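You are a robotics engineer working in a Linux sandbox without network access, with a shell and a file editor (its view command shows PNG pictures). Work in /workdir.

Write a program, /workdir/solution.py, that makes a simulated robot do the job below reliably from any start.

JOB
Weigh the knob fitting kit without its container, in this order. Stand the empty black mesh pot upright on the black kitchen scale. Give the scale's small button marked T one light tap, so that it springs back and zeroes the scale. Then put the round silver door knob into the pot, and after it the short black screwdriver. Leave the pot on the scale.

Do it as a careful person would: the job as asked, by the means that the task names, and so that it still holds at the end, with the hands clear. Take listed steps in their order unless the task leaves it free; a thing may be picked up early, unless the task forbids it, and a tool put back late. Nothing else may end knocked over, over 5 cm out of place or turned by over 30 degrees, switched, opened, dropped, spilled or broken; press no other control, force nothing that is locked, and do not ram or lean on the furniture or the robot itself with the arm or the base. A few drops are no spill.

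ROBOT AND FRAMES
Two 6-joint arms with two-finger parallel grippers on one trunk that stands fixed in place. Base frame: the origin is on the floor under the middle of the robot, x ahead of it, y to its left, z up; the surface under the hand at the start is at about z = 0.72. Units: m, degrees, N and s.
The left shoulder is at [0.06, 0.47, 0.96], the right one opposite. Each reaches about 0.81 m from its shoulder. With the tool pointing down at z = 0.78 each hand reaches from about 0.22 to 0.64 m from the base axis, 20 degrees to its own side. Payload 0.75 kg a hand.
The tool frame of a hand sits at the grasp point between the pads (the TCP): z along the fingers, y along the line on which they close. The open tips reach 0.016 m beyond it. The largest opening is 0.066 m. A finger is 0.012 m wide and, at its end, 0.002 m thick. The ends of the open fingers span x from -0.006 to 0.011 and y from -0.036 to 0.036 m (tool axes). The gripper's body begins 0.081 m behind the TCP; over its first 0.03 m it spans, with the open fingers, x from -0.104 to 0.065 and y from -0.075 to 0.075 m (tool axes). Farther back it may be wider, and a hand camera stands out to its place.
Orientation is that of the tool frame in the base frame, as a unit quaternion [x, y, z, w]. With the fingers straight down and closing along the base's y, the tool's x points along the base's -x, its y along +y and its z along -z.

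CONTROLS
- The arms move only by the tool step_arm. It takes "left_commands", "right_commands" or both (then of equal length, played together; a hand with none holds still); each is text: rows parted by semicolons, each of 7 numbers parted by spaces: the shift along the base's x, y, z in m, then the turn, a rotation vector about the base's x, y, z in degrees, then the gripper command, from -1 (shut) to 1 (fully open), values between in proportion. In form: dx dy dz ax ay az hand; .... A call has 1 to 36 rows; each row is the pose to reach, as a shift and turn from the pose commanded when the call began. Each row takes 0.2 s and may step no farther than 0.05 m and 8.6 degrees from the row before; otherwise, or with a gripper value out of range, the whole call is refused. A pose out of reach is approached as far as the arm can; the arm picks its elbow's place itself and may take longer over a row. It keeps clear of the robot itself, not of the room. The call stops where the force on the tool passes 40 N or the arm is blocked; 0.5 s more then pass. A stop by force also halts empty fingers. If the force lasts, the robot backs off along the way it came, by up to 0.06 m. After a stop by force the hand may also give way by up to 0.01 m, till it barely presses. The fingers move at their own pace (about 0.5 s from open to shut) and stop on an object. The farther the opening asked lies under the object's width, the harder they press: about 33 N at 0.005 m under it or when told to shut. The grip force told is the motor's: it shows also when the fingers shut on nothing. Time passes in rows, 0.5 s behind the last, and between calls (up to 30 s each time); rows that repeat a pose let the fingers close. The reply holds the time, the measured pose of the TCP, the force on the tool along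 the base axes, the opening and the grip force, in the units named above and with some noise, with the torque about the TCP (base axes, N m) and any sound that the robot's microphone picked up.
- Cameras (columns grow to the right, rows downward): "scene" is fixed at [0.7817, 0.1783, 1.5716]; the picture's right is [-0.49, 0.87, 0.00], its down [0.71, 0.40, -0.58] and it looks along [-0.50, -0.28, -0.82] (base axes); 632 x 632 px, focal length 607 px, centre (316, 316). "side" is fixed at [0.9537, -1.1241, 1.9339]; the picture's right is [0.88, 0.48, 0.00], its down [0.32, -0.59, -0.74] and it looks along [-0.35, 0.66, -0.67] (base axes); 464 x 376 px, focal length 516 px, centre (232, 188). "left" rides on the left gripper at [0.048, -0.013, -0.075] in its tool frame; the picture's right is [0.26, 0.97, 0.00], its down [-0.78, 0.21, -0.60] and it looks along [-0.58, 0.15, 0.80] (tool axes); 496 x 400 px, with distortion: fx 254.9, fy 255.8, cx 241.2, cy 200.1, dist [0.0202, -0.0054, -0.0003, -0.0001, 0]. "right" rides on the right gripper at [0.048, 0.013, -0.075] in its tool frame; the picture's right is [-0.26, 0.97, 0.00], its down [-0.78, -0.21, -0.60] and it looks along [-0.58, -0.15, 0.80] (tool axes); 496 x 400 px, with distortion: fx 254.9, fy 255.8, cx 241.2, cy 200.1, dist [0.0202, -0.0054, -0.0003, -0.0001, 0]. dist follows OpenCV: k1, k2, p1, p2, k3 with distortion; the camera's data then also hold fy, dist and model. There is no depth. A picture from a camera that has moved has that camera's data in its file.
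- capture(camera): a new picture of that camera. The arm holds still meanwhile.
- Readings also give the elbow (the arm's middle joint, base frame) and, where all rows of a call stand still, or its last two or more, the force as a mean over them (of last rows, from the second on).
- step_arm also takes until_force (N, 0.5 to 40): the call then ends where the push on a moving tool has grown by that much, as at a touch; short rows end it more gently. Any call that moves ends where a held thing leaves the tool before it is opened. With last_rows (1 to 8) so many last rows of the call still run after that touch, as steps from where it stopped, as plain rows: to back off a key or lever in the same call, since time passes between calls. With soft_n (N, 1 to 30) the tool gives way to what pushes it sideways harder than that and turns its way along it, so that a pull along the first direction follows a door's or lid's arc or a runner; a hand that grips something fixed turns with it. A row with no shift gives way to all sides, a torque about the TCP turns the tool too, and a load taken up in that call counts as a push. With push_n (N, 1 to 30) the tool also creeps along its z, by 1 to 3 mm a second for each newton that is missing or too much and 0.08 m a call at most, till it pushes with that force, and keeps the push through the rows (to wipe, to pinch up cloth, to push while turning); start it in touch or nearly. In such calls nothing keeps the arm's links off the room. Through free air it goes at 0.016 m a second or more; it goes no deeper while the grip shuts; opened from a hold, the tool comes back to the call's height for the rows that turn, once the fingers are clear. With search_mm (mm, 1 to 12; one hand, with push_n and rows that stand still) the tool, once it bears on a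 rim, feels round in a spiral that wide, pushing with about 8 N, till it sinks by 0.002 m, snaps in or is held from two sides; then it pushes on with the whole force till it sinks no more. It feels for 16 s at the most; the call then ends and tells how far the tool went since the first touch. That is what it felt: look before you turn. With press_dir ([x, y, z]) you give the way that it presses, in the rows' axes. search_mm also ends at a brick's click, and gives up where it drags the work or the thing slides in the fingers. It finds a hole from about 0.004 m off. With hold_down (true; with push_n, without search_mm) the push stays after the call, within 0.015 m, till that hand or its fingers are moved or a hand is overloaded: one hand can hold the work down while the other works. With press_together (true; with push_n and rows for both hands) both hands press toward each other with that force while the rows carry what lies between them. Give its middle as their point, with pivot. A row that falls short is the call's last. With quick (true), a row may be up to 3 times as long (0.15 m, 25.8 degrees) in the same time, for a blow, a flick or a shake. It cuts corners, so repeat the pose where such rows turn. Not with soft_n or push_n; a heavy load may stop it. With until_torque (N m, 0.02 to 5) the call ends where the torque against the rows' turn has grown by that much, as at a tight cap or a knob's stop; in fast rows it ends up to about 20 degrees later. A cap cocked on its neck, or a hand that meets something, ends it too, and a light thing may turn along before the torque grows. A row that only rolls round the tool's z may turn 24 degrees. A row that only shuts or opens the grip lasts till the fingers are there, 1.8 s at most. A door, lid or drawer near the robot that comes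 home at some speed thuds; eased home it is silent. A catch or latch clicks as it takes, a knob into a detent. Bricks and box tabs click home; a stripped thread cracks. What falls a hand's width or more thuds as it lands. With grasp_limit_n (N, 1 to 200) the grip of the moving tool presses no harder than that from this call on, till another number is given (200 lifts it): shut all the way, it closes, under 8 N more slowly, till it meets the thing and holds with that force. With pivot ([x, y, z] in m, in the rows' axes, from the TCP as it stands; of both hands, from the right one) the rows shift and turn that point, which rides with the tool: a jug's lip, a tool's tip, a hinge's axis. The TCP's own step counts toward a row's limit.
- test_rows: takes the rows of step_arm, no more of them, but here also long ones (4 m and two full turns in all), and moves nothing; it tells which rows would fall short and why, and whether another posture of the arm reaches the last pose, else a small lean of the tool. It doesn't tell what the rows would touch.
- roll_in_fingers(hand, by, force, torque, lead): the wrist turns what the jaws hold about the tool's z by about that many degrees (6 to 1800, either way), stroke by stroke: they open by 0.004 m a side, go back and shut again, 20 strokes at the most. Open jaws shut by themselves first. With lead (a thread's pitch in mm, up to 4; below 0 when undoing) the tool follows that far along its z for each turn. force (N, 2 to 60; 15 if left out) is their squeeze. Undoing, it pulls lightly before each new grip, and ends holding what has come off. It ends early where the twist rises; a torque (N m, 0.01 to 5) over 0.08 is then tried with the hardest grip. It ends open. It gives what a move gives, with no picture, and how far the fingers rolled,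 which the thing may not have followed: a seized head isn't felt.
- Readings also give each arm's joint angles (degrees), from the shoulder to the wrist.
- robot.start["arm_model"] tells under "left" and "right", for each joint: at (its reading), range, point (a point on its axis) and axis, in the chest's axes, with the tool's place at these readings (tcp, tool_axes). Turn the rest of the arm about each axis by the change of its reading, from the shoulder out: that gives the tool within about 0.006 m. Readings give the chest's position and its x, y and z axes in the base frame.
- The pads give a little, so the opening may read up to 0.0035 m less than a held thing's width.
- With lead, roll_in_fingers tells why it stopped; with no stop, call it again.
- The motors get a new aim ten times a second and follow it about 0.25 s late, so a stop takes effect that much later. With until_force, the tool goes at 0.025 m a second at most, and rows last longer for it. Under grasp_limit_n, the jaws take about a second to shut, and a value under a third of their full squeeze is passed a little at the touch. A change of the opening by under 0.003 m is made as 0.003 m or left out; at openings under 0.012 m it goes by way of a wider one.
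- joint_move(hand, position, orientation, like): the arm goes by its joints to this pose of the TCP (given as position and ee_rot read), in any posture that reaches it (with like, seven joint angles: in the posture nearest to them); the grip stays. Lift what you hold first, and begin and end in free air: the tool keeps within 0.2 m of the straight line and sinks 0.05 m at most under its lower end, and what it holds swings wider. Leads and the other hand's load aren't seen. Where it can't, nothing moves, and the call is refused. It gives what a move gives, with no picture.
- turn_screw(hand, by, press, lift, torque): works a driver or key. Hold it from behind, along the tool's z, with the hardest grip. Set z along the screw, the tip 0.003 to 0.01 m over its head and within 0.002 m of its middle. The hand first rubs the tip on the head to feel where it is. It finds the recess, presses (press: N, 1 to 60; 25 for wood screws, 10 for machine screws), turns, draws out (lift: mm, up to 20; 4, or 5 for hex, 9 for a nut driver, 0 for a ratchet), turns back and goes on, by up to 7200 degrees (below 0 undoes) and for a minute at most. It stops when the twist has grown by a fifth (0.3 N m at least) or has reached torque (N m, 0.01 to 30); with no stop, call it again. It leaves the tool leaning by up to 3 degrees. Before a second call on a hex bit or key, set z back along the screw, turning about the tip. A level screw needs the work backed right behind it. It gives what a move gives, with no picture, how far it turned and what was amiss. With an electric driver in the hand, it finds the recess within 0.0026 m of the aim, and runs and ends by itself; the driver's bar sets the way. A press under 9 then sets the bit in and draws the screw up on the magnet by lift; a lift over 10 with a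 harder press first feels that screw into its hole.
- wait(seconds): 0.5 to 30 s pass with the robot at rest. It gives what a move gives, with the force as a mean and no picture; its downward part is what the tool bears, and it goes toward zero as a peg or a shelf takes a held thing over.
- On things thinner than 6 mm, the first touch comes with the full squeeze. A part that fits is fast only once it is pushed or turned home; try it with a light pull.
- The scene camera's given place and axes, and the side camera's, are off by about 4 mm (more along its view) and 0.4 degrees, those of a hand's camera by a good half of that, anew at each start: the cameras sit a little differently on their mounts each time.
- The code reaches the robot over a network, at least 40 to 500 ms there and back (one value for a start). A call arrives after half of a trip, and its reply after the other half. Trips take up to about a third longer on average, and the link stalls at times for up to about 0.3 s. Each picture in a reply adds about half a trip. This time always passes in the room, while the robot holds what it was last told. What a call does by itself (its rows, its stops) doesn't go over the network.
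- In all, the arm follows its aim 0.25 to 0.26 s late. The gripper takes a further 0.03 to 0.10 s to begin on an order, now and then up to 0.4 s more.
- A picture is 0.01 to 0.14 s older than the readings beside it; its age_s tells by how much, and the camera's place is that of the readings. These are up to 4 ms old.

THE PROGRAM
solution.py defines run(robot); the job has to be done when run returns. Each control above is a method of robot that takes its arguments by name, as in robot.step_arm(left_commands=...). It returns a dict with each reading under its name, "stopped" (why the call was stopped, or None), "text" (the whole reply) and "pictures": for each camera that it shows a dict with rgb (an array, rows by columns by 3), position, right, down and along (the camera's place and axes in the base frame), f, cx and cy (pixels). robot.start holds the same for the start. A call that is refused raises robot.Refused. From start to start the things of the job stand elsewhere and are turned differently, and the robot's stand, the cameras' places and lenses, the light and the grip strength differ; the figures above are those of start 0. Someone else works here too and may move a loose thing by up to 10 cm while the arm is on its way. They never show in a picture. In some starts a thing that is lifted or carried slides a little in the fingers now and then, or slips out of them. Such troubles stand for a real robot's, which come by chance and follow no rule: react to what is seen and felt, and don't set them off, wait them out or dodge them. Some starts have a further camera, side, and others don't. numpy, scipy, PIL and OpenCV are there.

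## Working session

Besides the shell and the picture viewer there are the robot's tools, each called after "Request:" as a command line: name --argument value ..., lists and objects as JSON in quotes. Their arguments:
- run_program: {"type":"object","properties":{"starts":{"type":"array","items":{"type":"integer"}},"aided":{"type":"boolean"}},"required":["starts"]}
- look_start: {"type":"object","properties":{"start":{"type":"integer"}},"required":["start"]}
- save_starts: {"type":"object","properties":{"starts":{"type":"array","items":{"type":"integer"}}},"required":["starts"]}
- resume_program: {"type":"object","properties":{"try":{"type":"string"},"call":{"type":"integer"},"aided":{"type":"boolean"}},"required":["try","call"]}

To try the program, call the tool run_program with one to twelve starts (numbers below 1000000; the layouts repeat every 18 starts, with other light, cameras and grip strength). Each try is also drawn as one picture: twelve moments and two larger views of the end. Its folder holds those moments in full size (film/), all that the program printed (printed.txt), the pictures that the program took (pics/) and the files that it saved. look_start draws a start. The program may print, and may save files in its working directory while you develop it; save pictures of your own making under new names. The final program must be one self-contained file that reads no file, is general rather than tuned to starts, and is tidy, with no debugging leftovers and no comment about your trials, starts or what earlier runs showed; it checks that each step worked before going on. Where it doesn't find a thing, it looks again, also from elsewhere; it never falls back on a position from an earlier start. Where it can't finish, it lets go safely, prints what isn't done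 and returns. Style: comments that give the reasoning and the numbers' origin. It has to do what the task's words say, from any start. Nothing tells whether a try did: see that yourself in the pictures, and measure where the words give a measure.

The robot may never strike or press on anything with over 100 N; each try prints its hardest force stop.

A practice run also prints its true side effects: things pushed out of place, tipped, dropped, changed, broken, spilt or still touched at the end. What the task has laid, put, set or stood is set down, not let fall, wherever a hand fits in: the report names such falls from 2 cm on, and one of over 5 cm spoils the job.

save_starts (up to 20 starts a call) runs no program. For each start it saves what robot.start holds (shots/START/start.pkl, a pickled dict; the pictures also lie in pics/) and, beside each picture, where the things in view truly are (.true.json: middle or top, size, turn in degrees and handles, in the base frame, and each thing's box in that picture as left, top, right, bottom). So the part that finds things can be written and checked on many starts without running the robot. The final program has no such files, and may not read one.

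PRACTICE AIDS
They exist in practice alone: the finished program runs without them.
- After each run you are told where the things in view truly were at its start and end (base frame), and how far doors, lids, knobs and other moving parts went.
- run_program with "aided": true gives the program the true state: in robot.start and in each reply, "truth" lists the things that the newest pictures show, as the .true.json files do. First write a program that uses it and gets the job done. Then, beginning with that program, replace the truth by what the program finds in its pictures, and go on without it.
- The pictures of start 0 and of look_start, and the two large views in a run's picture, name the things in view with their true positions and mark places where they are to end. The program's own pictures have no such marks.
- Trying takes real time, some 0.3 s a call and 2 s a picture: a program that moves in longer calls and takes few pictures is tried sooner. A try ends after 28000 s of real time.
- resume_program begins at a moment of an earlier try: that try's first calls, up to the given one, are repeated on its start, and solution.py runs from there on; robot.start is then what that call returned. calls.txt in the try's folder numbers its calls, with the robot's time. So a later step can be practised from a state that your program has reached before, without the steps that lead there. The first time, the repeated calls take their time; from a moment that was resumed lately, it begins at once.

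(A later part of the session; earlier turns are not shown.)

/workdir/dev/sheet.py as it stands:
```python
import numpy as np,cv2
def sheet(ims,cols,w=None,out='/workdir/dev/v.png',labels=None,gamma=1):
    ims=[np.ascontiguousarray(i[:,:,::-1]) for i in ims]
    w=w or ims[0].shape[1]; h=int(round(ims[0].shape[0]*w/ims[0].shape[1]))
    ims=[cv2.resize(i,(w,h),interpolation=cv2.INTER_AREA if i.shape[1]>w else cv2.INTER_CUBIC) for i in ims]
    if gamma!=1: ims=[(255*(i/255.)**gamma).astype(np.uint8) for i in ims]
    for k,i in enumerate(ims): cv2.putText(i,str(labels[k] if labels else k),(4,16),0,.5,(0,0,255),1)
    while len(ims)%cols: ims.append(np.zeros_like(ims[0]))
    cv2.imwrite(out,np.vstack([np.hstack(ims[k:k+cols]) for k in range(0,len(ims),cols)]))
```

```bash
cd /workdir && cat src/d_*.py
```

```text
# ---------------------------------------------------------------- finding things

# A thing's place, how well its outline lies on edges there (0 to 1), and the share of it in view.
Sighting = namedtuple("Sighting", "place score in_view")


def blobs(view, thing, low, high, count):
    """The points of the bench between two corners where a blob of the thing's size stands out."""
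    cell = thing.blob_radius / 6
    x, y = np.meshgrid(*(np.arange(a - 12 * cell, b + 12 * cell, cell) for a, b in zip(low, high)), indexing="ij")
    points = np.dstack([x, y, np.full(x.shape, BENCH + thing.blob_height)])
    seen = view.sees(points).astype(np.float32)
    flat = sample(view.images[thing.channel], view.project(points)) * seen

    def mean(cells):
        return cv2.GaussianBlur(flat, (0, 0), cells) / (cv2.GaussianBlur(seen, (0, 0), cells) + 1e-6)

    # Broad edges and corners stand out less than a blob that differs from all its sides.
    middle, around = mean(3), mean(2)
    sides = [np.roll(np.where(seen > 0, around, np.nan), (round(12 * way[0]), round(12 * way[1])), (0, 1))
             for way in map(level, np.arange(8) * np.pi / 4)]
    contrast = np.nan_to_num(np.sort(sides, axis=0)[2] - middle) * seen
    contrast[:12], contrast[-12:], contrast[:, :12], contrast[:, -12:] = 0, 0, 0, 0
    peaks = (contrast == maximum_filter(contrast, 9)) & (contrast > LEAST_EDGE)
    return points[peaks][np.argsort(-contrast[peaks])[:count]]


def best_shift(view, thing, place, reach, step):
    """The score and place where the outline lies best on edges, shifted sideways within the reach."""
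    span = np.arange(-reach, reach + step / 2, step)
    shifts = np.stack(np.meshgrid(span, span, [0.0]), axis=-1).reshape(-1, 3)
    outline = outline_in(view, thing, place, rough=True)
    pixels = view.project(outline.points[outline.shown] + shifts[:, None])
    scores = edge_scores(view, thing.channel, pixels, view.trace(outline)[1][outline.shown],
                         max(1.0, 0.6 * step * view.pixels_per_metre(place[:3])))
    return scores.max(), place + [*shifts[scores.argmax()], 0, 0, 0]


def refine(view, thing, place, reach, height=0.003, tilt=0.002):
    """Fit a thing that is known to within the reach; its height and tilt may give as told."""
    turn = max(tilt, 0.2) if thing.lies else tilt
    spread = np.array([0.02, 0.02, height, turn, turn, tilt])
    pixels = max(reach * view.pixels_per_metre(place[:3]), 3)
    values, _, in_view = fit_edges(lambda trial: [(view, outline_in(view, thing, trial))],
                                   thing.channel, place, place, spread, np.geomspace(pixels, 2.5, 4))
    place = np.concatenate([values[:3], unit(values[3:])])
    outline = outline_in(view, thing, place)
    pixels, normals = view.trace(outline)
    # The shapes are known to about half a millimetre.
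    blur = max(1.0, 0.0006 * view.pixels_per_metre(place[:3]))
    return Sighting(place, edge_scores(view, thing.channel, pixels[outline.shown], normals[outline.shown], blur), in_view)


def shade(view, thing, place):
    """The brightness of a thing's blob over that of the wood around it."""
    middle = np.array([*place[:2], BENCH + thing.blob_height])
    ring = thing.blob_radius * spokes(UP, 24)
    inside, outside = (sample(view.images["light"], view.project(points[view.sees(points)]))
                       for points in (middle + 0.55 * ring, middle + 1.8 * ring))
    return np.median(inside) / np.percentile(outside, 70) if len(inside) and len(outside) else np.nan


def search(view, thing, low, high):
    """Sightings of a thing on the bench between two corners, the best first."""
    step = min(thing.blob_radius / 6, 0.008)
    axes = map(level, np.radians(np.arange(0, 360, 10))) if thing.lies else [UP]
    seeds = blobs(view, thing, low, high, 8 if thing.lies else 30)
    guesses = [best_shift(view, thing, np.array([*seed[:2], BENCH + thing.height, *axis]), 7 * step, step)
               for axis in axes for seed in seeds]
    tried, sightings = [], []
    for score, place in sorted(guesses, key=lambda guess: -guess[0]):
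        if len(tried) == 5 or score < 0.15:
            break
        if (all(np.linalg.norm(place[:3] - other[:3]) > 4 * step or place[3:] @ other[3:] < 0.9 for other in tried)
                and thing.shade[0] < shade(view, thing, place) < thing.shade[1]):
            tried.append(place)
            sightings.append(refine(view, thing, place, 1.5 * step))
    return sorted(sightings, key=lambda sighting: -sighting.score)


def sight(view, thing, place, reach):
    """The thing's place if it shows within the reach of where it is expected, else None."""
    step = 3 / view.pixels_per_metre(place[:3])
    # From one turn to the next, a lying thing's far end moves by about a step.
    turns = np.arange(-0.25, 0.25, step / 0.05) if thing.lies else [0.0]
    guesses = [best_shift(view, thing, np.concatenate([place[:3] + rise * UP, turn_z(turn) @ place[3:]]), reach, step)
               for turn in turns for rise in (-0.003, 0.0, 0.003)]
    best = max((refine(view, thing, guess, 1.5 * step) for _, guess in sorted(guesses, key=lambda guess: -guess[0])[:2]),
               key=lambda sighting: sighting.score)
    return best.place if best.score > thing.proof and best.in_view > 0.35 else None


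def read_display(view, scale):
    """The display seen square on, at 0.5 mm a pixel, from 0 (blank) to 1 (ink); None if it is hidden."""
    down, right = np.mgrid[-0.0105:0.0106:0.0005, -0.028:0.0281:0.0005]
    points = on_scale(scale, DISPLAY - np.dstack([down, right, 0 * down]))
    light = sample(view.images["light"], view.project(points))
    blank, ink = np.percentile(light, [75, 2])
    if not view.sees(points).all() or blank - ink < FULL_EDGE:
        return None
    return np.clip((blank - light) / (blank - ink), 0, 1).astype(np.float32)


def shows_zero(display):
    """Whether the text is as short as "0 g", which is 26 mm wide; each further digit adds 11 mm."""
    return np.ptp(np.flatnonzero(display.max(axis=0) > 0.5)) * 0.0005 < 0.0315


def same_reading(first, second):
    """Whether two views of the display agree in every stroke, once lined up."""
    first, second = (cv2.GaussianBlur(display, (0, 0), 1.5) for display in (first, second))
    return min(np.abs(np.roll(first, (down, right), (0, 1)) - second).max()
               for down in range(-3, 4) for right in range(-3, 4)) < 0.4
```

```bash
cd /workdir && cat src/e_*.py src/f_*.py
```

```text
# ---------------------------------------------------------------- arms

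MAX_OPENING = 0.066
# Joint errors under this are left alone: the motors wobble by about as much.
JOINT_SLACK = np.radians([0.05, 0.15, 0.15, 0.2, 0.15, 0.3])


class Setback(Exception):
    """A step went wrong in a way that another try may mend."""


def friction_lag(joints):
    """What the joints rest short of their aim after moving the negative (first row) and the positive way.

    Measured as reading less command, in degrees. The shoulder's friction grows with what it lifts.
    """
    elbow = UPPER_ARM * np.sin(joints[1] + CRANK)
    wrist = elbow + FOREARM * np.sin(joints[1] + joints[2])
    return np.radians([[0.17, 1.0 + 4.0 * elbow + 1.6 * wrist, 0.85, 0.1, 0.25, 0.15],
                       [-0.17, 0.19, 0.0, -0.1, -0.25, -0.1]])


class Arm:
    """One arm, steered by its fingertips' true place, with its joints' friction fed forward."""

    def __init__(self, robot, side):
        self.robot, self.side = robot, side
        self.offsets = np.zeros(6)   # true joint angles less their readings
        self.mount = np.zeros(3)     # true camera place less the given one, in tool axes
        self.sag = np.zeros(6)       # what the joints have lately lagged beyond their friction
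        self.opening = MAX_OPENING
        self.note(robot.start)
        # Rows count from the pose last commanded, which no reply tells: None while it isn't known.
        self.command = None
        self.goal = self.pose()

    def note(self, reply):
        axes = Rotation.from_quat(reply[self.side + "_ee_rot"]).as_matrix()
        self.joints = inverse(self.side, np.array(reply[self.side + "_position"]), axes)
        self.width = reply[self.side + "_grip_width"]
        self.heard = str(reply.get("heard") or "")

    def pose(self):
        """Where the fingertips and the tool's axes truly are."""
        tcp, axes = forward(self.side, self.joints + self.offsets)
        return tcp + axes @ FINGERTIPS, axes

    def miss(self):
        """Where the fingertips are from where they were sent."""
        return self.pose()[0] - self.goal[0]

    def joints_for(self, tips, axes):
        return inverse(self.side, tcp_for(tips, axes), axes)

    def route(self, start, end):
        """Poses along a straight line between two, a row apart, starting and ending gently.

        The hand turns as it would if the joints went evenly: so the wrist never straightens
        on the way, and its last joint keeps off its stops. Rows of more than 24 mm or 5 degrees
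        on average would put so much torque on the motors that it counts as a collision.
        """
        first, last = self.joints_for(*start), self.joints_for(*end)
        count = int(max(np.linalg.norm(end[0] - start[0]) / 0.024, np.abs(last - first).max() / np.radians(5))) + 2
        parts = (1 - np.cos(np.pi * np.arange(1, count) / count)) / 2
        return [(start[0] + part * (end[0] - start[0]), forward(self.side, first + part * (last - first))[1])
                for part in parts] + [end]

    def commands_for(self, poses):
        """The commands that bring the fingertips to these poses, and the joints' readings then."""
        wanted = self.joints.copy()
        lag = self.joints - inverse(self.side, *self.command)
        commands = []
        for pose in poses:
            change = self.joints_for(*pose) - self.offsets - wanted
            moves = np.abs(change) > JOINT_SLACK
            wanted[moves] += change[moves]
            lag = np.where(moves, np.where(change < 0, *friction_lag(wanted)) + self.sag, lag)
            joints = wanted - lag
            joints[2] = max(joints[2], CRANK + np.radians(12))   # never quite stretched
            commands.append(forward(self.side, joints))
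        return commands, wanted

    def play(self, rows):
        """Send rows of shifts and turns; tells why the call ended early, or None."""
        grip = 2 * self.opening / MAX_OPENING - 1
        text = ";".join(" ".join(f"{value:.5f}" for value in (*row, grip)) for row in rows)
        reply = self.robot.step_arm(**{self.side + "_commands": text})
        self.note(reply)
        return reply["stopped"] or ("a pose was out of reach" if "out of reach" in reply["text"] else None)

    def send(self, commands):
        """Play the commands, in as many rows and calls as they need."""
        path, last = [], self.command
        for tcp, axes in commands:
            # A row may step 0.05 m and 8.6 degrees, so longer steps are split.
            turn = turn_between(last[1], axes)
            count = int(max(np.linalg.norm(tcp - last[0]) / 0.049, np.linalg.norm(turn) / 0.148)) + 1
            path += [(last[0] + part * (tcp - last[0]), Rotation.from_rotvec(part * turn).as_matrix() @ last[1])
                     for part in np.arange(1, count + 1) / count]
            last = (tcp, axes)
        for first in range(0, len(path), 36):
            batch, start, self.command = path[first:first + 36], self.command, None
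            stopped = self.play([[*(tcp - start[0]), *np.degrees(turn_between(start[1], axes))] for tcp, axes in batch])
            if stopped:
                raise Setback(f"the {self.side} arm {stopped}")
            self.command = batch[-1]

    def follow(self, poses):
        """Go through these poses in one sweep."""
        commands, wanted = self.commands_for(poses)
        self.send(commands)
        self.goal = poses[-1]
        # Only a little of each error is taken up, since most of it is wobble.
        self.sag += 0.15 * np.clip(self.joints - wanted, -0.01, 0.01)

    def settle(self, within):
        """In free air: correct until the fingertips are within this distance of their goal."""
        for _ in range(4):
            if np.linalg.norm(self.miss()) < within:
                break
            self.follow([self.goal])

    def lift(self, height):
        tips, axes = self.goal
        self.follow(self.route(self.goal, (pulled_in(self.side, tips + height * UP, axes), axes)))

    def lower(self, tips):
        """Go down in a line, in ever shorter steps; False if something bore the hand or its load first.

        The force readings are mostly friction, so a touch is told by the hand's lagging.
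        In free air it ends within 4 mm of its goal; 6 mm are a push of about 12 N.
        """
        (start, axes), drop = self.goal, self.goal[0][2] - tips[2]
        for height in (0.085, 0.068, 0.052, 0.037, 0.025, 0.016, 0.009, 0.004, 0.0):
            if height < drop - 0.004:
                self.follow([(tips + height / drop * (start - tips), axes)])
                if self.miss()[2] > 0.006:
                    self.follow([(self.pose()[0], axes)])
                    return False
        return True

    def transfer(self, tips, axes):
        """Swing through free air by the joints; after that the command is known exactly."""
        joints = self.joints_for(tips, axes) - self.offsets
        command = forward(self.side, joints - friction_lag(joints).mean(axis=0))
        # The left arm's joints count mirrored, and the readings hold a third joint that is fixed.
        mirror = [-1, 1, 1, -1, 1, -1] if self.side == "left" else 1
        self.command = None
        self.note(self.robot.joint_move(
            hand=self.side, position=command[0].tolist(),
            orientation=Rotation.from_matrix(command[1]).as_quat().tolist(),
            like=np.insert(np.degrees(joints * mirror), 2, 0.0).tolist()))
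        self.command, self.goal = command, (tips, axes)

    def regain(self, height):
        """After a stop: go straight up into free air by plain shifts, and take a known command."""
        tips, axes = self.pose()
        target = pulled_in(self.side, np.array([*tips[:2], max(height, tips[2])]), axes)
        count = int(np.linalg.norm(target - tips) / 0.015) + 1
        self.play([[*(part * (target - tips)), 0, 0, 0] for part in np.arange(1, count + 1) / count])
        self.transfer(target, axes)

    def grip(self, opening):
        """Set the jaws and wait for them; a row that only moves them lasts till they are there."""
        self.opening = opening
        self.send([self.command] * 2)


# ---------------------------------------------------------------- calibration

def finger_outline(shift):
    """The open fingers' edges that stand against the background, in the tool frame."""
    points, tangents, rising = [], [], []
    for side in (-1, 1):
        low = FINGERTIPS + [-0.0049, side * MAX_OPENING / 2, 0]
        high = FINGERTIPS + [0.0049, side * MAX_OPENING / 2, 0]
        # Where each edge starts, how it runs and which side of it is open: fitted to pictures.
        for start, run, open_side in (
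                (low, 0.04 * np.array([-0.37, 0.11 * side, -1]), [-1, -side, 0]),
                (high + [0, 0.002 * side, 0], 0.03 * np.array([0.19, 0.49 * side, -1]), [1, 0.2 * side, 0.5]),
                (low, high - low, [0, -side, 0])):
            for part in np.linspace(0.1, 0.9, 12):
                points.append(start + part * run)
                tangents.append(unit(run))
                rising.append(open_side)
    return Outline(np.array(points) + shift, np.array(tangents), np.array(rising, float), np.ones(len(points), bool))


def fit_mount(views):
    """The camera's shift on its mount, from where the open fingers show, and the fit's support."""
    bare = [copy.copy(view) for view in views]
    for view in bare:
        view.hidden, view.eye, view.axes = view.border, view.nominal, view.turn
    return fit_edges(lambda shift: [(view, finger_outline(-shift)) for view in bare], "light",
                     np.zeros(3), np.zeros(3), np.full(3, 0.002), (14, 8, 4, 3))[:2]


def match_scale(view, scale):
    """Points of the scale with their pixels and normals, found with the camera left free.

    None if the scale doesn't show well enough.
    """
    free = copy.copy(view)

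    def model(values):
        free.axes = view.axes @ Rotation.from_rotvec(values[:3]).as_matrix()
        free.eye = view.eye + values[3:]
        return [(free, outline)]

    # The hand's angle errs by up to 6 degrees, and its place by as much as 4 more would make.
    outline = scale_outline(scale, view.eye, rough=True)
    steps = np.radians(np.arange(-10.5, 11, 1.5))
    turns = np.array([[a, b, c] for a in steps for b in steps for c in steps[2:-2]])
    rays = np.einsum("nj,tkj->tnk", (outline.points - view.eye) @ view.axes,
                     view.axes @ Rotation.from_rotvec(-turns).as_matrix())
    scores = edge_scores(view, "light", view.project(view.eye + rays), view.trace(outline)[1], 5.0)
    spread = np.array([0.06, 0.06, 0.06, 0.012, 0.012, 0.012])
    values = fit_edges(model, "light", [*turns[scores.argmax()], 0, 0, 0], np.zeros(6), spread, (16, 10))[0]
    outline = scale_outline(scale, view.eye)
    values, support, in_view = fit_edges(model, "light", values, np.zeros(6), spread, (8, 5, 3))
    if support < 0.7 or in_view < 0.5:
        return None
    pixels, normals = model(values)[0][0].trace(outline)
    shifts, found = edge_shifts(free, "light", pixels, normals, 2.5)
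    found &= outline.shown
    return view, ((outline.points - scale[:3]) @ scale_frame(scale))[found], (pixels + shifts[:, None] * normals)[found], normals[found]


def fit_offsets(matches, scale, mounts):
    """Both arms' joint offsets and the scale's place that explain all matches, and the misfit.

    The scale's place came from another camera, so it may give by that camera's error.
    """
    def unpack(values):
        return (dict(zip(SHOULDER, values[:12].reshape(2, 6))),
                np.concatenate([scale[:3] + [*values[12:14], 0], turn_z(values[14]) @ scale[3:]]))

    def errors(values):
        offsets, place = unpack(values)
        return np.concatenate([
            dot(view.place(offsets[view.side], mounts[view.side]).project(on_scale(place, points)) - pixels, normals)
            for view, points, pixels, normals in matches])

    # The wrist's joints make most of the hand's error in angle.
    spread = np.array([*np.radians([1.2, 0.6, 0.6, 2.5, 2.5, 2.5] * 2), 0.01, 0.01, np.radians(1.5)])
    values = np.zeros(15)
    for tolerance in (20.0, 1.0):
        values = least_squares(lambda trial: np.concatenate([robust(errors(trial), tolerance) / 1.5, trial / spread]),
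                               values, x_scale=spread).x
    return *unpack(values), np.percentile(np.abs(errors(values)), 80)
```

```bash
cd /workdir && cat src/g_*.py
```

```text
# ---------------------------------------------------------------- planning

# A way to take a thing: the fingertips' pose, the width it has there, and the opening to come with.
Grasp = namedtuple("Grasp", "tips axes width opening")
HEADINGS = np.radians(np.arange(-165, 166, 15))
# The gap kept to the pot's wall inside it: 1.5 mm for the cameras and as much for the wobble.
POT_GAP = 0.003
# By how much the jaws open beyond a thing's width to let go of it in the pot.
RELEASE = 0.005
# The last look at a thing is from this far over the grasp, where the fingers still clear its top.
HOVER = 0.035


def hand_points(opening):
    """Points along the fingers' edges and over the gripper's underside, from the fingertips."""
    parts = np.linspace(0, 1, 16)[:, None, None, None, None]
    corners = np.array([finger_corners(opening, side) for side in (-1, 1)])
    edges = corners[:, :-1] + parts * np.diff(corners, axis=1)
    # The body's extent is given with the robot.
    body = np.stack(np.meshgrid(np.linspace(-0.104, 0.065, 12), np.linspace(-0.075, 0.075, 11), [-0.081]), axis=-1)
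    return np.concatenate([edges.reshape(-1, 3), body.reshape(-1, 3)]) - FINGERTIPS


def solid_points(thing, place):
    """Points all over the knob or the screwdriver."""
    profile = DRIVER_PROFILE if thing is DRIVER else KNOB_PROFILE
    stations = np.linspace(profile[0, 0], profile[-1, 0], 24)[:, None, None]
    return (place[:3] + stations * place[3:] + np.interp(stations, *profile.T) * spokes(place[3:], 12)).reshape(-1, 3)


def gap_to_pot(points, pot):
    """The least distance from the points to the pot, taken as a solid cylinder."""
    beside = np.linalg.norm(points[..., :2] - pot[:2], axis=-1) - POT_RADIUS
    return np.hypot(np.maximum(beside, 0), np.maximum(points[..., 2] - pot[2] - POT_HEIGHT, 0)).min()


def camera_pose(side, point, axes, distance):
    """The fingertips' place at which the point shows just above them, that far from the camera."""
    ahead = np.array(MOUNTS[side][0]) + distance * np.array([-np.sin(0.33), 0.0, np.cos(0.33)])
    return pulled_in(side, point - axes @ (ahead - FINGERTIPS), axes)


def best_heading(side, point, frame, tips_for, worth=lambda tips, axes: 1.0):
    """The easiest pose near a point that turns the frame about the vertical, as (ease, tips, axes).

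    tips_for(axes) places the fingertips; they must also reach the hover over that. worth(tips, axes)
    caps the ease, for what else matters.
    """
    options = []
    for heading in bearing(side, point) + HEADINGS:
        axes = turn_z(heading) @ frame
        tips = tips_for(axes)
        value = min(ease(side, tips, axes), ease(side, tips + HOVER * UP, axes))
        if value > 0:
            value = min(value, worth(tips, axes))
        # Other things being equal, the hand faces away from the shoulder.
        options.append((value + 0.05 * np.cos(heading - bearing(side, point)) - 0.05, tips, axes))
    return max(options, key=lambda option: option[0])


def plan_stand(side, held, spot):
    """The easiest pose in which the held pot stands upright at the spot, as (ease, tips, axes)."""
    frame = Rotation.align_vectors([UP, [0, 1, 0]], [held[3:], [0, 1, 0]], [1e6, 1])[0].as_matrix()
    return best_heading(side, spot, frame, lambda axes: spot - axes @ held[:3])


def plan_pinch(side, pot, spot):
    """A pinch on the pot's wall from which it can be stood at the spot, with the least lean that does."""
    options = []
    for lean in np.radians(np.arange(0, 31, 5)):
        for wall in (-1, 1):
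            # 22 mm down, the tips bear on the mesh and the pads on the rim, so that the pot can't tip.
            value, tips, axes = best_heading(
                side, pot[:3], hand_axes(0.0, lean), lambda axes: pot[:3] + wall * POT_RADIUS * axes[:, 1]
                + (POT_HEIGHT - 0.022) * UP + 0.011 * axes[:, 2] * [1, 1, 0])
            value = min(value, plan_stand(side, in_hand(pot, tips, axes), spot)[0], 0.7)
            if value > 0:
                options.append((value - 0.5 * lean, Grasp(tips, axes, POT_WALL, 0.032)))
    if not options:
        raise Setback("the pot or the scale is out of reach")
    return max(options, key=lambda option: option[0])[1]


def room(opening, pot):
    """A worth for best_heading: the room that the hand has.

    To the pot, 1 cm is the least and 3 cm ample. The gripper's wide body stays over the
    other things on the bench, of which the highest, a door on battens, stands 64 mm high.
    """
    points = hand_points(opening)
    body = points[points[:, 2] == points[:, 2].min()]
    return lambda tips, axes: min((gap_to_pot(tips + points @ axes.T, pot) - 0.01) / 0.02,
                                  (tips[2] + (body @ axes[2]).min() - BENCH - 0.07) / 0.005)


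def plan_tap(side, button, pot):
    """The pose at which the shut fingers' lowest edge touches the button's middle."""
    def tips_for(axes):
        corners = (finger_corners(0.0, 1)[0, :2] - FINGERTIPS) @ axes.T
        return button - corners[corners[:, 2].argmin()]

    options = [(*best_heading(side, button, hand_axes(0.0, lean), tips_for, room(0.0, pot)), lean)
               for lean in np.radians([10, 15, 20, 25, 30])]
    value, tips, axes, _ = max(options, key=lambda option: option[0] - 0.5 * option[3] + (option[0] > 0))
    if value < 0:
        raise Setback("the button is out of reach")
    return tips, axes


def deepest(load, hand, floor):
    """The fingertips' place from the pot's foot at which load and fingers reach deepest into it.

    Both are points from the fingertips. The load stays above the floor given; None if it doesn't fit.
    """
    # What is this far from the fingertips stays outside the pot.
    hand = hand[np.linalg.norm(hand[:, :2], axis=1) < 3 * POT_RADIUS]

    def fit(height):
        below = hand[hand[:, 2] + height < POT_HEIGHT + POT_GAP]
        return cv2.minEnclosingCircle(np.concatenate([load, below])[:, :2].astype(np.float32) * 1000)

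    limit = 1000 * (POT_RADIUS - POT_WALL / 2 - POT_GAP)
    low, high = floor - load[:, 2].min(), 2 * POT_HEIGHT
    if fit(high)[1] > limit:
        return None
    while high - low > 0.0005:
        low, high = (low, (low + high) / 2) if fit((low + high) / 2)[1] <= limit else ((low + high) / 2, high)
    return np.array([*(-np.array(fit(high)[0]) / 1000), high])


def plan_drop(side, thing, held, width, pot):
    """The pose in the pot at which to let go of a thing, as (cost, tips, axes), or None.

    held is the thing's place in the tool's axes, from the fingertips. The cost is the
    thing's fall, with a little added for a slanting thing and a hard pose.
    """
    load, hand = solid_points(thing, held), hand_points(width + RELEASE)
    # The screwdriver may come down on the knob's brim.
    floor = POT_FLOOR + (0.012 if thing is DRIVER else 0.002)
    options = []
    for lean in np.radians(np.arange(-60, 61, 3)):
        frame = hand_axes(0.0, lean)
        offset = deepest(load @ frame.T, hand @ frame.T, floor)
        if offset is not None:
            fall = offset[2] + (load @ frame[2]).min() - POT_FLOOR
            options.append((fall + 0.02 * np.arccos(abs(held[3:] @ frame[2])), lean, frame.T @ offset))
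    best = None
    for cost, lean, offset in sorted(options):
        if best is not None and cost > best[0]:
            break
        value, tips, axes = best_heading(side, pot[:3], hand_axes(0.0, lean), lambda axes: pot[:3] + axes @ offset)
        cost += 0.002 * (1 - value)
        if value > 0 and (best is None or cost < best[0]):
            best = (cost, tips, axes)
    return best


def in_hand(place, tips, axes):
    return np.concatenate([(place[:3] - tips) @ axes, place[3:] @ axes])


def from_hand(held, tips, axes):
    return np.concatenate([tips + axes @ held[:3], axes @ held[3:]])


def knob_grasps(side, knob, pot):
    """Grasps by the stem's end, so that the knob hangs as far below the fingertips as it can."""
    for lean in np.radians(np.arange(0, 37, 6)):
        value, tips, axes = best_heading(
            side, knob[:3], hand_axes(0.0, lean), lambda axes: knob[:3] + (KNOB_HEIGHT - 0.003) * UP + 0.008 * axes[:, 2],
            room(0.034, pot))
        yield value, Grasp(tips, axes, 2 * STEM_RADIUS, 0.034)


def driver_grasps(side, driver, pot):
    """Grasps across the handle's thickest part, for the tip to go into the pot first.

    The fingers slant toward the tip, which then points down more steeply in the pot.
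    """
    heading = np.arctan2(driver[4], driver[3])
    for turn, lean in np.radians([(180, 0), (180, -8), (180, -15), (0, 5), (0, 15), (0, 25)]):
        options = []
        for roll in np.radians([0, -8, 8, -16, 16]):
            axes = Rotation.from_rotvec(roll * driver[3:]).as_matrix() @ hand_axes(heading + turn, lean)
            # The fingertips pass the axis by 10 mm and stay 5 mm over the bench.
            tips = driver[:3] - 0.008 * driver[3:] + 0.010 * axes[:, 2]
            value = min(ease(side, tips, axes), ease(side, tips + HOVER * UP, axes), room(0.054, pot)(tips, axes))
            options.append((value * (1 - 2 * abs(roll)), Grasp(tips, axes, 0.0345, 0.054)))
        yield max(options, key=lambda option: option[0])


def plan_grasp(side, thing, place, pot):
    """The grasp from which the thing gets into the pot best."""
    options = []
    for value, grasp in (driver_grasps if thing is DRIVER else knob_grasps)(side, place, pot):
        drop = value > 0 and plan_drop(side, thing, in_hand(place, grasp.tips, grasp.axes), grasp.width, pot)
        if drop:
            options.append((drop[0] + 0.006 * (1 - value), grasp))
    if not options:
        raise Setback(f"the {thing.name} lies out of reach")
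    return min(options, key=lambda option: option[0])[1]
```

```bash
cd /workdir && cat src/h_*.py; cat dev/tail.py; cat dev/mk.sh; cat dev/base.py
```

```text
# ---------------------------------------------------------------- the job

# Corners of the part of the bench that the arms can reach.
AREA = (0.22, -0.6), (0.72, 0.6)
# On the way, hand and load pass 3 cm over the highest thing, which is the pot on the scale.
CLEAR = BENCH + SCALE_HEIGHT + POT_HEIGHT + 0.03
# A hand waits to its own side, out of the other's way and out of the fixed cameras' view of the bench.
PARK = {"left": np.array([0.36, 0.40, 0.965]), "right": np.array([0.36, -0.40, 0.965])}
TRIES = 5

# What a hand holds: its place in the tool's axes from the fingertips, and the grasp that took it.
Load = namedtuple("Load", "arm thing held grasp")


class Job:
    def __init__(self, robot):
        self.robot = robot
        self.arms = {side: Arm(robot, side) for side in SHOULDER}
        self.fixed_cameras = [name for name in robot.start["pictures"] if name not in SHOULDER]
        self.places = {}      # where each thing was last seen
        self.load = None
        self.display = None   # what the scale showed after the last step
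        self.taps = 0

    # ------------------------------------------------------------ moving

    def arm_for(self, place):
        return self.arms["left" if place[1] > 0 else "right"]

    def travel(self, arm, tips, axes, within=0.01):
        """Go up, over everything and down to a pose; the other arm makes way first."""
        for other in self.arms.values():
            if other is not arm:
                self.park(other)
        self.go_over(arm, tips, axes)
        arm.settle(within)

    def go_over(self, arm, tips, axes):
        points = hand_points(arm.opening)
        if self.load and self.load.arm is arm:
            points = np.concatenate([points, solid_points(self.load.thing, self.load.held)])

        def raised(tips, axes):
            height = max(tips[2], CLEAR - (points @ axes[2]).min())
            return pulled_in(arm.side, np.array([*tips[:2], height]), axes), axes

        # Each leg's end is repeated, or the trailing arm would cut the corner.
        first, last = raised(*arm.goal), raised(tips, axes)
        arm.follow(arm.route(arm.goal, first, 0.025) + [first]
                   + [raised(*pose) for pose in arm.route(first, last, 0.04)] + [last]
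                   + arm.route(last, (tips, axes), 0.025))

    def park(self, arm):
        if arm.command is None:
            arm.regain(CLEAR + 0.07)
        if not np.array_equal(arm.goal[0], PARK[arm.side]):
            self.go_over(arm, PARK[arm.side], hand_axes(0.0))

    # ------------------------------------------------------------ looking

    def view_of(self, arm, point, axes, distance):
        self.travel(arm, camera_pose(arm.side, point, axes, distance), axes)
        return arm.look()

    def leads(self, thing):
        """Places where a thing may be: where it was, what the fixed cameras show, what the hands' do."""
        if thing in self.places:
            yield self.places[thing]
        for arm in self.arms.values():
            self.park(arm)
        views = [View(self.robot.capture(camera=name)["pictures"][name]) for name in self.fixed_cameras]
        yield from best_places(views, thing)
        for y in (0.25, 0.05, 0.42, -0.05, -0.25, -0.42):
            point = np.array([0.47, y, BENCH])
            arm = self.arm_for(point)
            yield from best_places([self.view_of(arm, point, hand_axes(0.0, -0.1), 0.33)], thing)

    def calibrate(self):
        """Find the scale, and learn from its looks where each hand truly is for given readings."""
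        for scale in self.leads(SCALE):
            matches, mounts = [], {}
            for arm in self.arms.values():
                found = self.study_scale(arm, scale)
                if len(found) < 2:
                    break
                matches += found
                mounts[arm.side] = arm.mount
            else:
                offsets, scale, misfit = fit_offsets(matches, scale, mounts)
                # A true fit leaves about 0.3 pixels.
                if misfit < 1.0:
                    for arm in self.arms.values():
                        arm.offsets = offsets[arm.side]
                    self.places[SCALE] = scale
                    return
        raise Setback("the scale is nowhere to be seen")

    def study_scale(self, arm, scale):
        """Fit the camera's mount, and match the scale in two views with the wrist bent differently."""
        self.park(arm)
        arm.grip(MAX_OPENING)
        views, matches = [arm.look()], []
        heading = bearing(arm.side, scale[:3])
        distance = np.linalg.norm(scale[:2] - SHOULDER[arm.side][:2])
        # How far short of the scale the fingertips are, their height over the bench, the lean and the turn.
        for back, height, lean, turn in ((0.11, 0.205, 0, 0), (0.15, 0.155, 25, 0), (0.10, 0.22, 10, 25), (0.10, 0.22, 10, -25)):
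            axes = hand_axes(heading + np.radians(turn), np.radians(lean))
            tips = np.array([*scale[:2], BENCH + height]) - max(back, distance - 0.56) * level(heading)
            self.travel(arm, pulled_in(arm.side, tips, axes), axes)
            views.append(arm.look())
            if len(views) > 2:
                arm.mount, support = fit_mount(views)
                matches = [match_scale(view.place(arm.offsets, arm.mount), scale) for view in views[1:]]
                matches = [match for match in matches if match and support > 0.5]
                if len(matches) >= 2:
                    break
        return matches

    def inspect(self, arm):
        """Look at the scale: note where it and the pot on it stand, and return what it shows."""
        for turn, lean in np.radians([(0, 10), (25, 20), (-25, 20)]):
            middle = (on_scale(self.places[SCALE], DISPLAY) + 2 * self.places[POT][:3]) / 3 + 0.04 * UP
            view = self.view_of(arm, middle, hand_axes(bearing(arm.side, middle) + turn, lean), 0.27)
            scale = sight(view, SCALE, self.places[SCALE], 0.01)
            pot = sight(view, POT, self.places[POT], 0.02)
            display = None if scale is None else read_display(view, scale)
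            if display is not None:
                return display
        raise Setback("the pot doesn't show on the scale")

    # ------------------------------------------------------------ taking and letting go

    def spot(self):
        """Where the pot is to stand: on the pan, a little toward the arm that will fill it."""
        middle = on_scale(self.places[SCALE], PAN)
        return middle + 0.025 * unit((SHOULDER["left"] - middle) * [1, 1, 0])

    def plan(self, arm, thing, place):
        if thing is POT:
            return plan_pinch(arm.side, place, self.spot())
        return plan_grasp(arm.side, thing, place, self.places[POT])

    def close_in(self, thing, place):
        """Follow a lead until the open hand hovers over the thing: (arm, grasp, place), or None."""
        for _ in range(4):
            arm = self.arm_for(place)
            middle = np.array([*place[:2], BENCH + (POT_HEIGHT / 2 if thing is POT else thing.blob_height)])
            arm.opening = MAX_OPENING
            view = self.view_of(arm, middle, hand_axes(bearing(arm.side, middle), 0.1), 0.26)
            seen = sight(view, thing, place, 0.02)
            place = seen if seen is not None else next(iter(best_places([view], thing)), None)
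            if place is None:
                return None
            if seen is not None:
                grasp = self.plan(arm, thing, place)
                arm.opening = grasp.opening
                self.travel(arm, grasp.tips + HOVER * UP, grasp.axes, 0.004)
                seen = sight(arm.look(), thing, place, 0.01)
                if seen is not None:
                    self.places[thing] = seen
                    return arm, follow_thing(grasp, place, seen), seen
        return None

    def take(self, thing):
        """Find a thing and lift it."""
        if self.load:
            self.check_hold()
            return self.load.arm
        found = next(filter(None, (self.close_in(thing, place) for place in self.leads(thing))), None)
        if found is None:
            raise Setback(f"the {thing.name} is nowhere to be seen")
        arm, grasp, place = found
        arm.move(grasp.tips + 0.012 * UP, grasp.axes, 0.003)
        arm.move(grasp.tips, grasp.axes, 0.0025, step=0.006)
        arm.grip(0.0)
        self.load = Load(arm, thing, in_hand(place, *arm.pose()), grasp)
        del self.places[thing]
        self.check_hold()
        arm.move(pulled_in(arm.side, grasp.tips + 0.04 * UP, grasp.axes), grasp.axes)
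        self.check_hold()
        self.measure_load()
        return arm

    def check_hold(self):
        arm, thing, _, grasp = self.load
        if not max(grasp.width - 0.006, 0.0015) < arm.width < grasp.width + 0.005:
            self.load = None
            raise Setback(f"the {thing.name} isn't in the hand")

    def measure_load(self):
        """See how the thing sits in the fingers."""
        arm, thing, held, _ = self.load
        sighting = refine(arm.look(), thing, from_hand(held, *arm.pose()), 0.005, 0.004, 0.1)

    def attempt(self, step):
        """Try a step until it has worked; tells what kept it from working, or None."""
        for _ in range(TRIES):
            try:
                for arm in self.arms.values():
                    if arm.command is None:
                        arm.regain(CLEAR + 0.07)
                return step()
            except (Setback, self.robot.Refused) as setback:
                trouble = str(setback)
        return trouble

    def let_go(self, opening):
        arm, self.load = self.load.arm, None
        arm.grip(opening)

    def lower(self, arm, tips, axes):
        """Come down the last 14 mm in steps, and stop where something bears the load."""
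        for height in np.linspace(0.010, -0.002, 4):
            arm.follow([(tips + height * UP, axes)], learn=False)
            # In free air the fingertips end within 2.5 mm of their goal.
            if arm.miss()[2] > 0.0035:
                break

    # ------------------------------------------------------------ the steps

    def stand_pot(self):
        arm = self.take(POT)
        _, tips, axes = plan_stand(arm.side, self.load.held, self.spot())
        self.travel(arm, tips + 0.03 * UP, axes, 0.004)
        sight(arm.look(), SCALE, self.places[SCALE], 0.01)
        self.measure_load()
        self.check_hold()
        arm.move(tips + 0.014 * UP, axes, 0.003)
        self.lower(arm, tips, axes)
        self.check_hold()
        self.places[POT] = upright(self.spot())
        self.let_go(self.load.grasp.opening)
        arm.move(pulled_in(arm.side, tips + HOVER * UP, axes), axes)
        sight(arm.look(), POT, self.places[POT], 0.01)
        arm.opening = MAX_OPENING
        self.display = self.inspect(arm)
        if shows_zero(self.display):
            raise Setback("the scale doesn't bear the pot")

    def zero_scale(self):
        arm = self.arm_for(on_scale(self.places[SCALE], BUTTON))
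        tips, axes = plan_tap(arm.side, on_scale(self.places[SCALE], BUTTON), self.places[POT])
        arm.opening = 0.0
        self.travel(arm, tips + 0.03 * UP, axes, 0.004)
        scale = sight(arm.look(), SCALE, self.places[SCALE], 0.01)
        if scale is None:
            raise Setback("the scale has moved")
        tips[:2] += on_scale(scale, BUTTON)[:2] - on_scale(self.places[SCALE], BUTTON)[:2]
        arm.move(tips + 0.009 * UP, axes, 0.0015, step=0.007)
        depth = BUTTON_TRAVEL + 0.002 + 0.0015 * self.taps
        self.taps += 1
        arm.follow([(tips + height * UP, axes) for height in (0.005, 0.001, -depth / 2, -depth, -depth, 0.006, 0.02)], learn=False)
        arm.opening = MAX_OPENING
        self.display = self.inspect(arm)
        if not shows_zero(self.display):
            raise Setback("the scale doesn't show zero")

    def put_in(self, thing):
        arm = self.take(thing)
        pot = self.places[POT]
        drop = plan_drop(arm.side, thing, self.load.held, arm.width, pot)
        if drop is None:
            raise Setback(f"the {thing.name} can't be got into the pot")
        _, tips, axes = drop
        load = solid_points(thing, from_hand(self.load.held, tips, axes))
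        lift = pot[2] + POT_HEIGHT + 0.02 - load[:, 2].min()
        self.travel(arm, pulled_in(arm.side, tips + lift * UP, axes), axes, 0.004)
        sight(arm.look(), POT, pot, 0.01)
        self.measure_load()
        self.check_hold()
        arm.move(tips + 0.014 * UP, axes, 0.003)
        arm.move(tips, axes, 0.0025, step=0.005)
        self.check_hold()
        arm.look()
        self.let_go(arm.width + RELEASE)
        arm.look()
        arm.move(pulled_in(arm.side, tips + lift * UP, axes), axes)
        arm.opening = MAX_OPENING
        before, self.display = self.display, self.inspect(arm)
        if same_reading(before, self.display):
            raise Setback(f"the scale doesn't bear the {thing.name}")


def best_places(views, thing):
    """The likeliest places of a thing on the bench in these views."""
    sightings = sorted((sighting for view in views for sighting in search(view, thing, *AREA)), key=lambda s: -s.score)
    return [sighting.place for sighting in sightings[:3] if sighting.score > 0.35]


def follow_thing(grasp, old, new):
    """The grasp, shifted and turned as the thing is from its old place to its new one."""
    turn = Rotation.from_rotvec(np.cross(old[3:], new[3:]) * UP).as_matrix()
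    return grasp._replace(tips=new[:3] + turn @ (grasp.tips - old[:3]), axes=turn @ grasp.axes)


def run(robot):
    job = Job(robot)
    for arm in job.arms.values():
        arm.transfer(PARK[arm.side], hand_axes(0.0))
    steps = [("finding the scale", job.calibrate), ("standing the pot on the scale", job.stand_pot),
             ("zeroing the scale", job.zero_scale), ("putting the knob in", lambda: job.put_in(KNOB)),
             ("putting the screwdriver in", lambda: job.put_in(DRIVER))]
    for number, (_, step) in enumerate(steps):
        trouble = job.attempt(step)
        if trouble:
            print(f"Not done: {', '.join(name for name, _ in steps[number:])} ({trouble}).")
            break
    for arm in job.arms.values():
        job.park(arm)


# ======== practice-only logger ========
import pickle as _pk, inspect as _in, time as _tm
np.set_printoptions(precision=1, suppress=True, linewidth=200)
_NAMES={'pot':'pen pot','knob':'spare door knob','screwdriver':'stubby screwdriver','scale':'kitchen scale'}
_run=run
def run(robot):
    LOG=[]; out=open('o.txt','w'); st=dict(t=0,n=0,truth={t['name']:t for t in robot.start.get('truth',[])},job=None)
    def P(*a): print('%3d %5.1f'%(st['n'],st['t']),*a,file=out,flush=True)
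    def who(): return '<'.join(f.function for f in _in.stack(0)[2:9] if f.function in Job.__dict__ and f.function not in('go_over','view_of'))
    class Proxy:
        start=robot.start; Refused=robot.Refused
        def __getattr__(s,name):
            def call(**k):
                st['n']+=1
                try: r=getattr(robot,name)(**k)
                except robot.Refused as e: P('REFUSED',name,e); raise
                st['t']=r.get('time_s',st['t'])
                if name=='capture':
                    for t in r.get('truth',[]): st['truth'][t['name']]=t
                    c=k['camera']; j=st['job']; A=j.arms.get(c); pic=dict(r['pictures'][c])
                    LOG.append(dict(tag=who(),cam=c,pic=pic,truth=dict(st['truth']),n=st['n'],w=A and A.width,off=A and A.offsets,mount=A and A.mount,pose=A and A.pose(),
                        places={t.name:p for t,p in j.places.items()},load=j.load and (j.load.thing.name,j.load.held)))
                    P('pic',len(LOG)-1,c,who())
                else:
                    if r.get('stopped'): P('STOPPED',who(),r['stopped'])
                    if 'sound' in r['text'].lower() or 'hear' in r['text'].lower(): P('SOUND',who(),[l for l in r['text'].split('\n') if 'sound' in l.lower() or 'hear' in l.lower()],[k for k in r if 'hear' in k or 'sound' in k],r.get('heard'))
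                return r
            return call
    def true_place(thing):
        t=st['truth'].get(_NAMES[thing.name])
        if not t: return None
        c=np.array(t['centre'])
        if thing is DRIVER: return np.r_[c-.022*level(np.radians(t['yaw'])),level(np.radians(t['yaw']))]
        if thing is SCALE: return np.r_[c[:2],.738,level(np.radians(t['yaw']+90))]
        return np.r_[c-UP*t['size'][2]/2,UP]
    def err(thing,p):
        q=true_place(thing)
        if q is None or p is None: return None if p is None else (p[:3]*1e3).round()
        s=st['job'].places.get(SCALE); d=0 if s is None else s[:3]-true_place(SCALE)[:3]
        return '%s a%.0f tilt%s'%((p[:3]-q[:3]-d)*1e3,np.degrees(np.arccos(min(1,p[3:]@q[3:]))),st['truth'][_NAMES[thing.name]].get('tilt'))
    g=globals()
    def wrap(name,fmt,owner=None):
        f=getattr(owner,name) if owner else g[name]
        def w(*a,**k):
            t0=_tm.process_time(); r=f(*a,**k); s=fmt(r,*a,**k)
            if s is not None: P('   ',name,s,'(%.1fs)'%(_tm.process_time()-t0) if _tm.process_time()-t0>.5 else '')
            return r
        setattr(owner,name,w) if owner else g.__setitem__(name,w)
    top=lambda: [f.function for f in _in.stack(0)[3:6]]
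    wrap('refine',lambda r,v,th,*a,**k: None if 'search' in top() else '%s s%.2f v%.2f %s'%(th.name,r.score,r.in_view,err(th,r.place)))
    wrap('search',lambda r,v,th,*a,**k: th.name+' '+' | '.join('s%.2f %s'%(s.score,err(th,s.place)) for s in r[:3]))
    wrap('fit_mount',lambda r,*a: '%s %.2f'%(r[0]*1e3,r[1]))
    wrap('match_scale',lambda r,*a: None if r else 'FAILED')
    wrap('fit_offsets',lambda r,*a: '%s %s %s misfit %.2f'%(np.degrees(r[0]['left']),np.degrees(r[0]['right']),err(SCALE,r[1]),r[2]))
    wrap('shows_zero',lambda r,d: '%s width %.1f'%(r,np.ptp(np.flatnonzero(d.max(axis=0)>.5))*.5))
    wrap('same_reading',lambda r,*a: r)
    lean=lambda ax: np.degrees(np.arccos(-ax[2,2]))
    wrap('plan_drop',lambda r,side,th,held,w,pot: None if 'plan_grasp' in top() or not r else 'lean %.0f fall %.0f'%(lean(r[2]),1e3*(solid_points(th,from_hand(held,*r[1:]))[:,2].min()-pot[2]-POT_FLOOR)))
    wrap('plan',lambda r,*a: 'lean %.0f width %.1f'%(lean(r.axes),r.width*1e3),Job)
    wrap('follow',lambda r,A,poses,**k: '%s %d rows miss %s w%.1f %s'%(A.side[0],len(poses),A.miss()*1e3,A.width*1e3,who().split('<')[0]),Arm)
    wrap('grip',lambda r,A,o,**k: '%.1f -> %.1f miss %s'%(o*1e3,A.width*1e3,A.miss()*1e3),Arm)
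    JL=[]; c0=Arm.commands_for; f0=Arm.follow
    def cf(A,poses):
        r=c0(A,poses); A._way=r[1]; return r
    def ff(A,poses,**k):
        q0=A.joints.copy(); cq0=inverse(A.side,*A.command); lag=A.lag.copy(); f0(A,poses,**k); j=st['job']
        JL.append(dict(side=A.side,q0=q0,c0=cq0,q=A.joints.copy(),c=inverse(A.side,*A.command),way=A._way,lag=lag,rows=len(poses),miss=A.miss(),load=j.load and j.load.arm is A and j.load.thing.name,who=who(),n=st['n']))
    Arm.commands_for=cf; Arm.follow=ff
    i0=Job.__init__
    def init(s,r): st['job']=s; i0(s,r)
    Job.__init__=init
    s0=Setback.__init__
    Setback.__init__=lambda s,m: (P('SETBACK',m),s0(s,m))[1]
    try: _run(Proxy())
    finally: _pk.dump(LOG,open('log.pkl','wb')); _pk.dump(JL,open('joints.pkl','wb'))
#!/bin/bash
cd /workdir; if [ "$1" = final ]; then cat src/[a-z]_*.py > solution.py; else cat src/[a-z]_*.py dev/tail.py > solution.py; fi; python3 -m py_compile solution.py && echo built
import sys,pickle,time; sys.path.insert(0,'/workdir/dev')
import glob
for _f in sorted(glob.glob('/workdir/src/[a-z]_*.py')): exec(compile(open(_f).read(),_f,'exec'))
from sheet import sheet
np.set_printoptions(precision=2, suppress=True, linewidth=170)
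def draw(view,pts,im=None,col=(255,0,0),z=2):
    if im is None: im=cv2.resize(view.rgb,None,fx=z,fy=z,interpolation=cv2.INTER_CUBIC)
    for p in view.project(np.atleast_2d(pts)):
        if abs(p).max()<3000: cv2.circle(im,tuple(int(v) for v in np.rint((p+.5)*z-.5)),1,col,-1)
    return im
```

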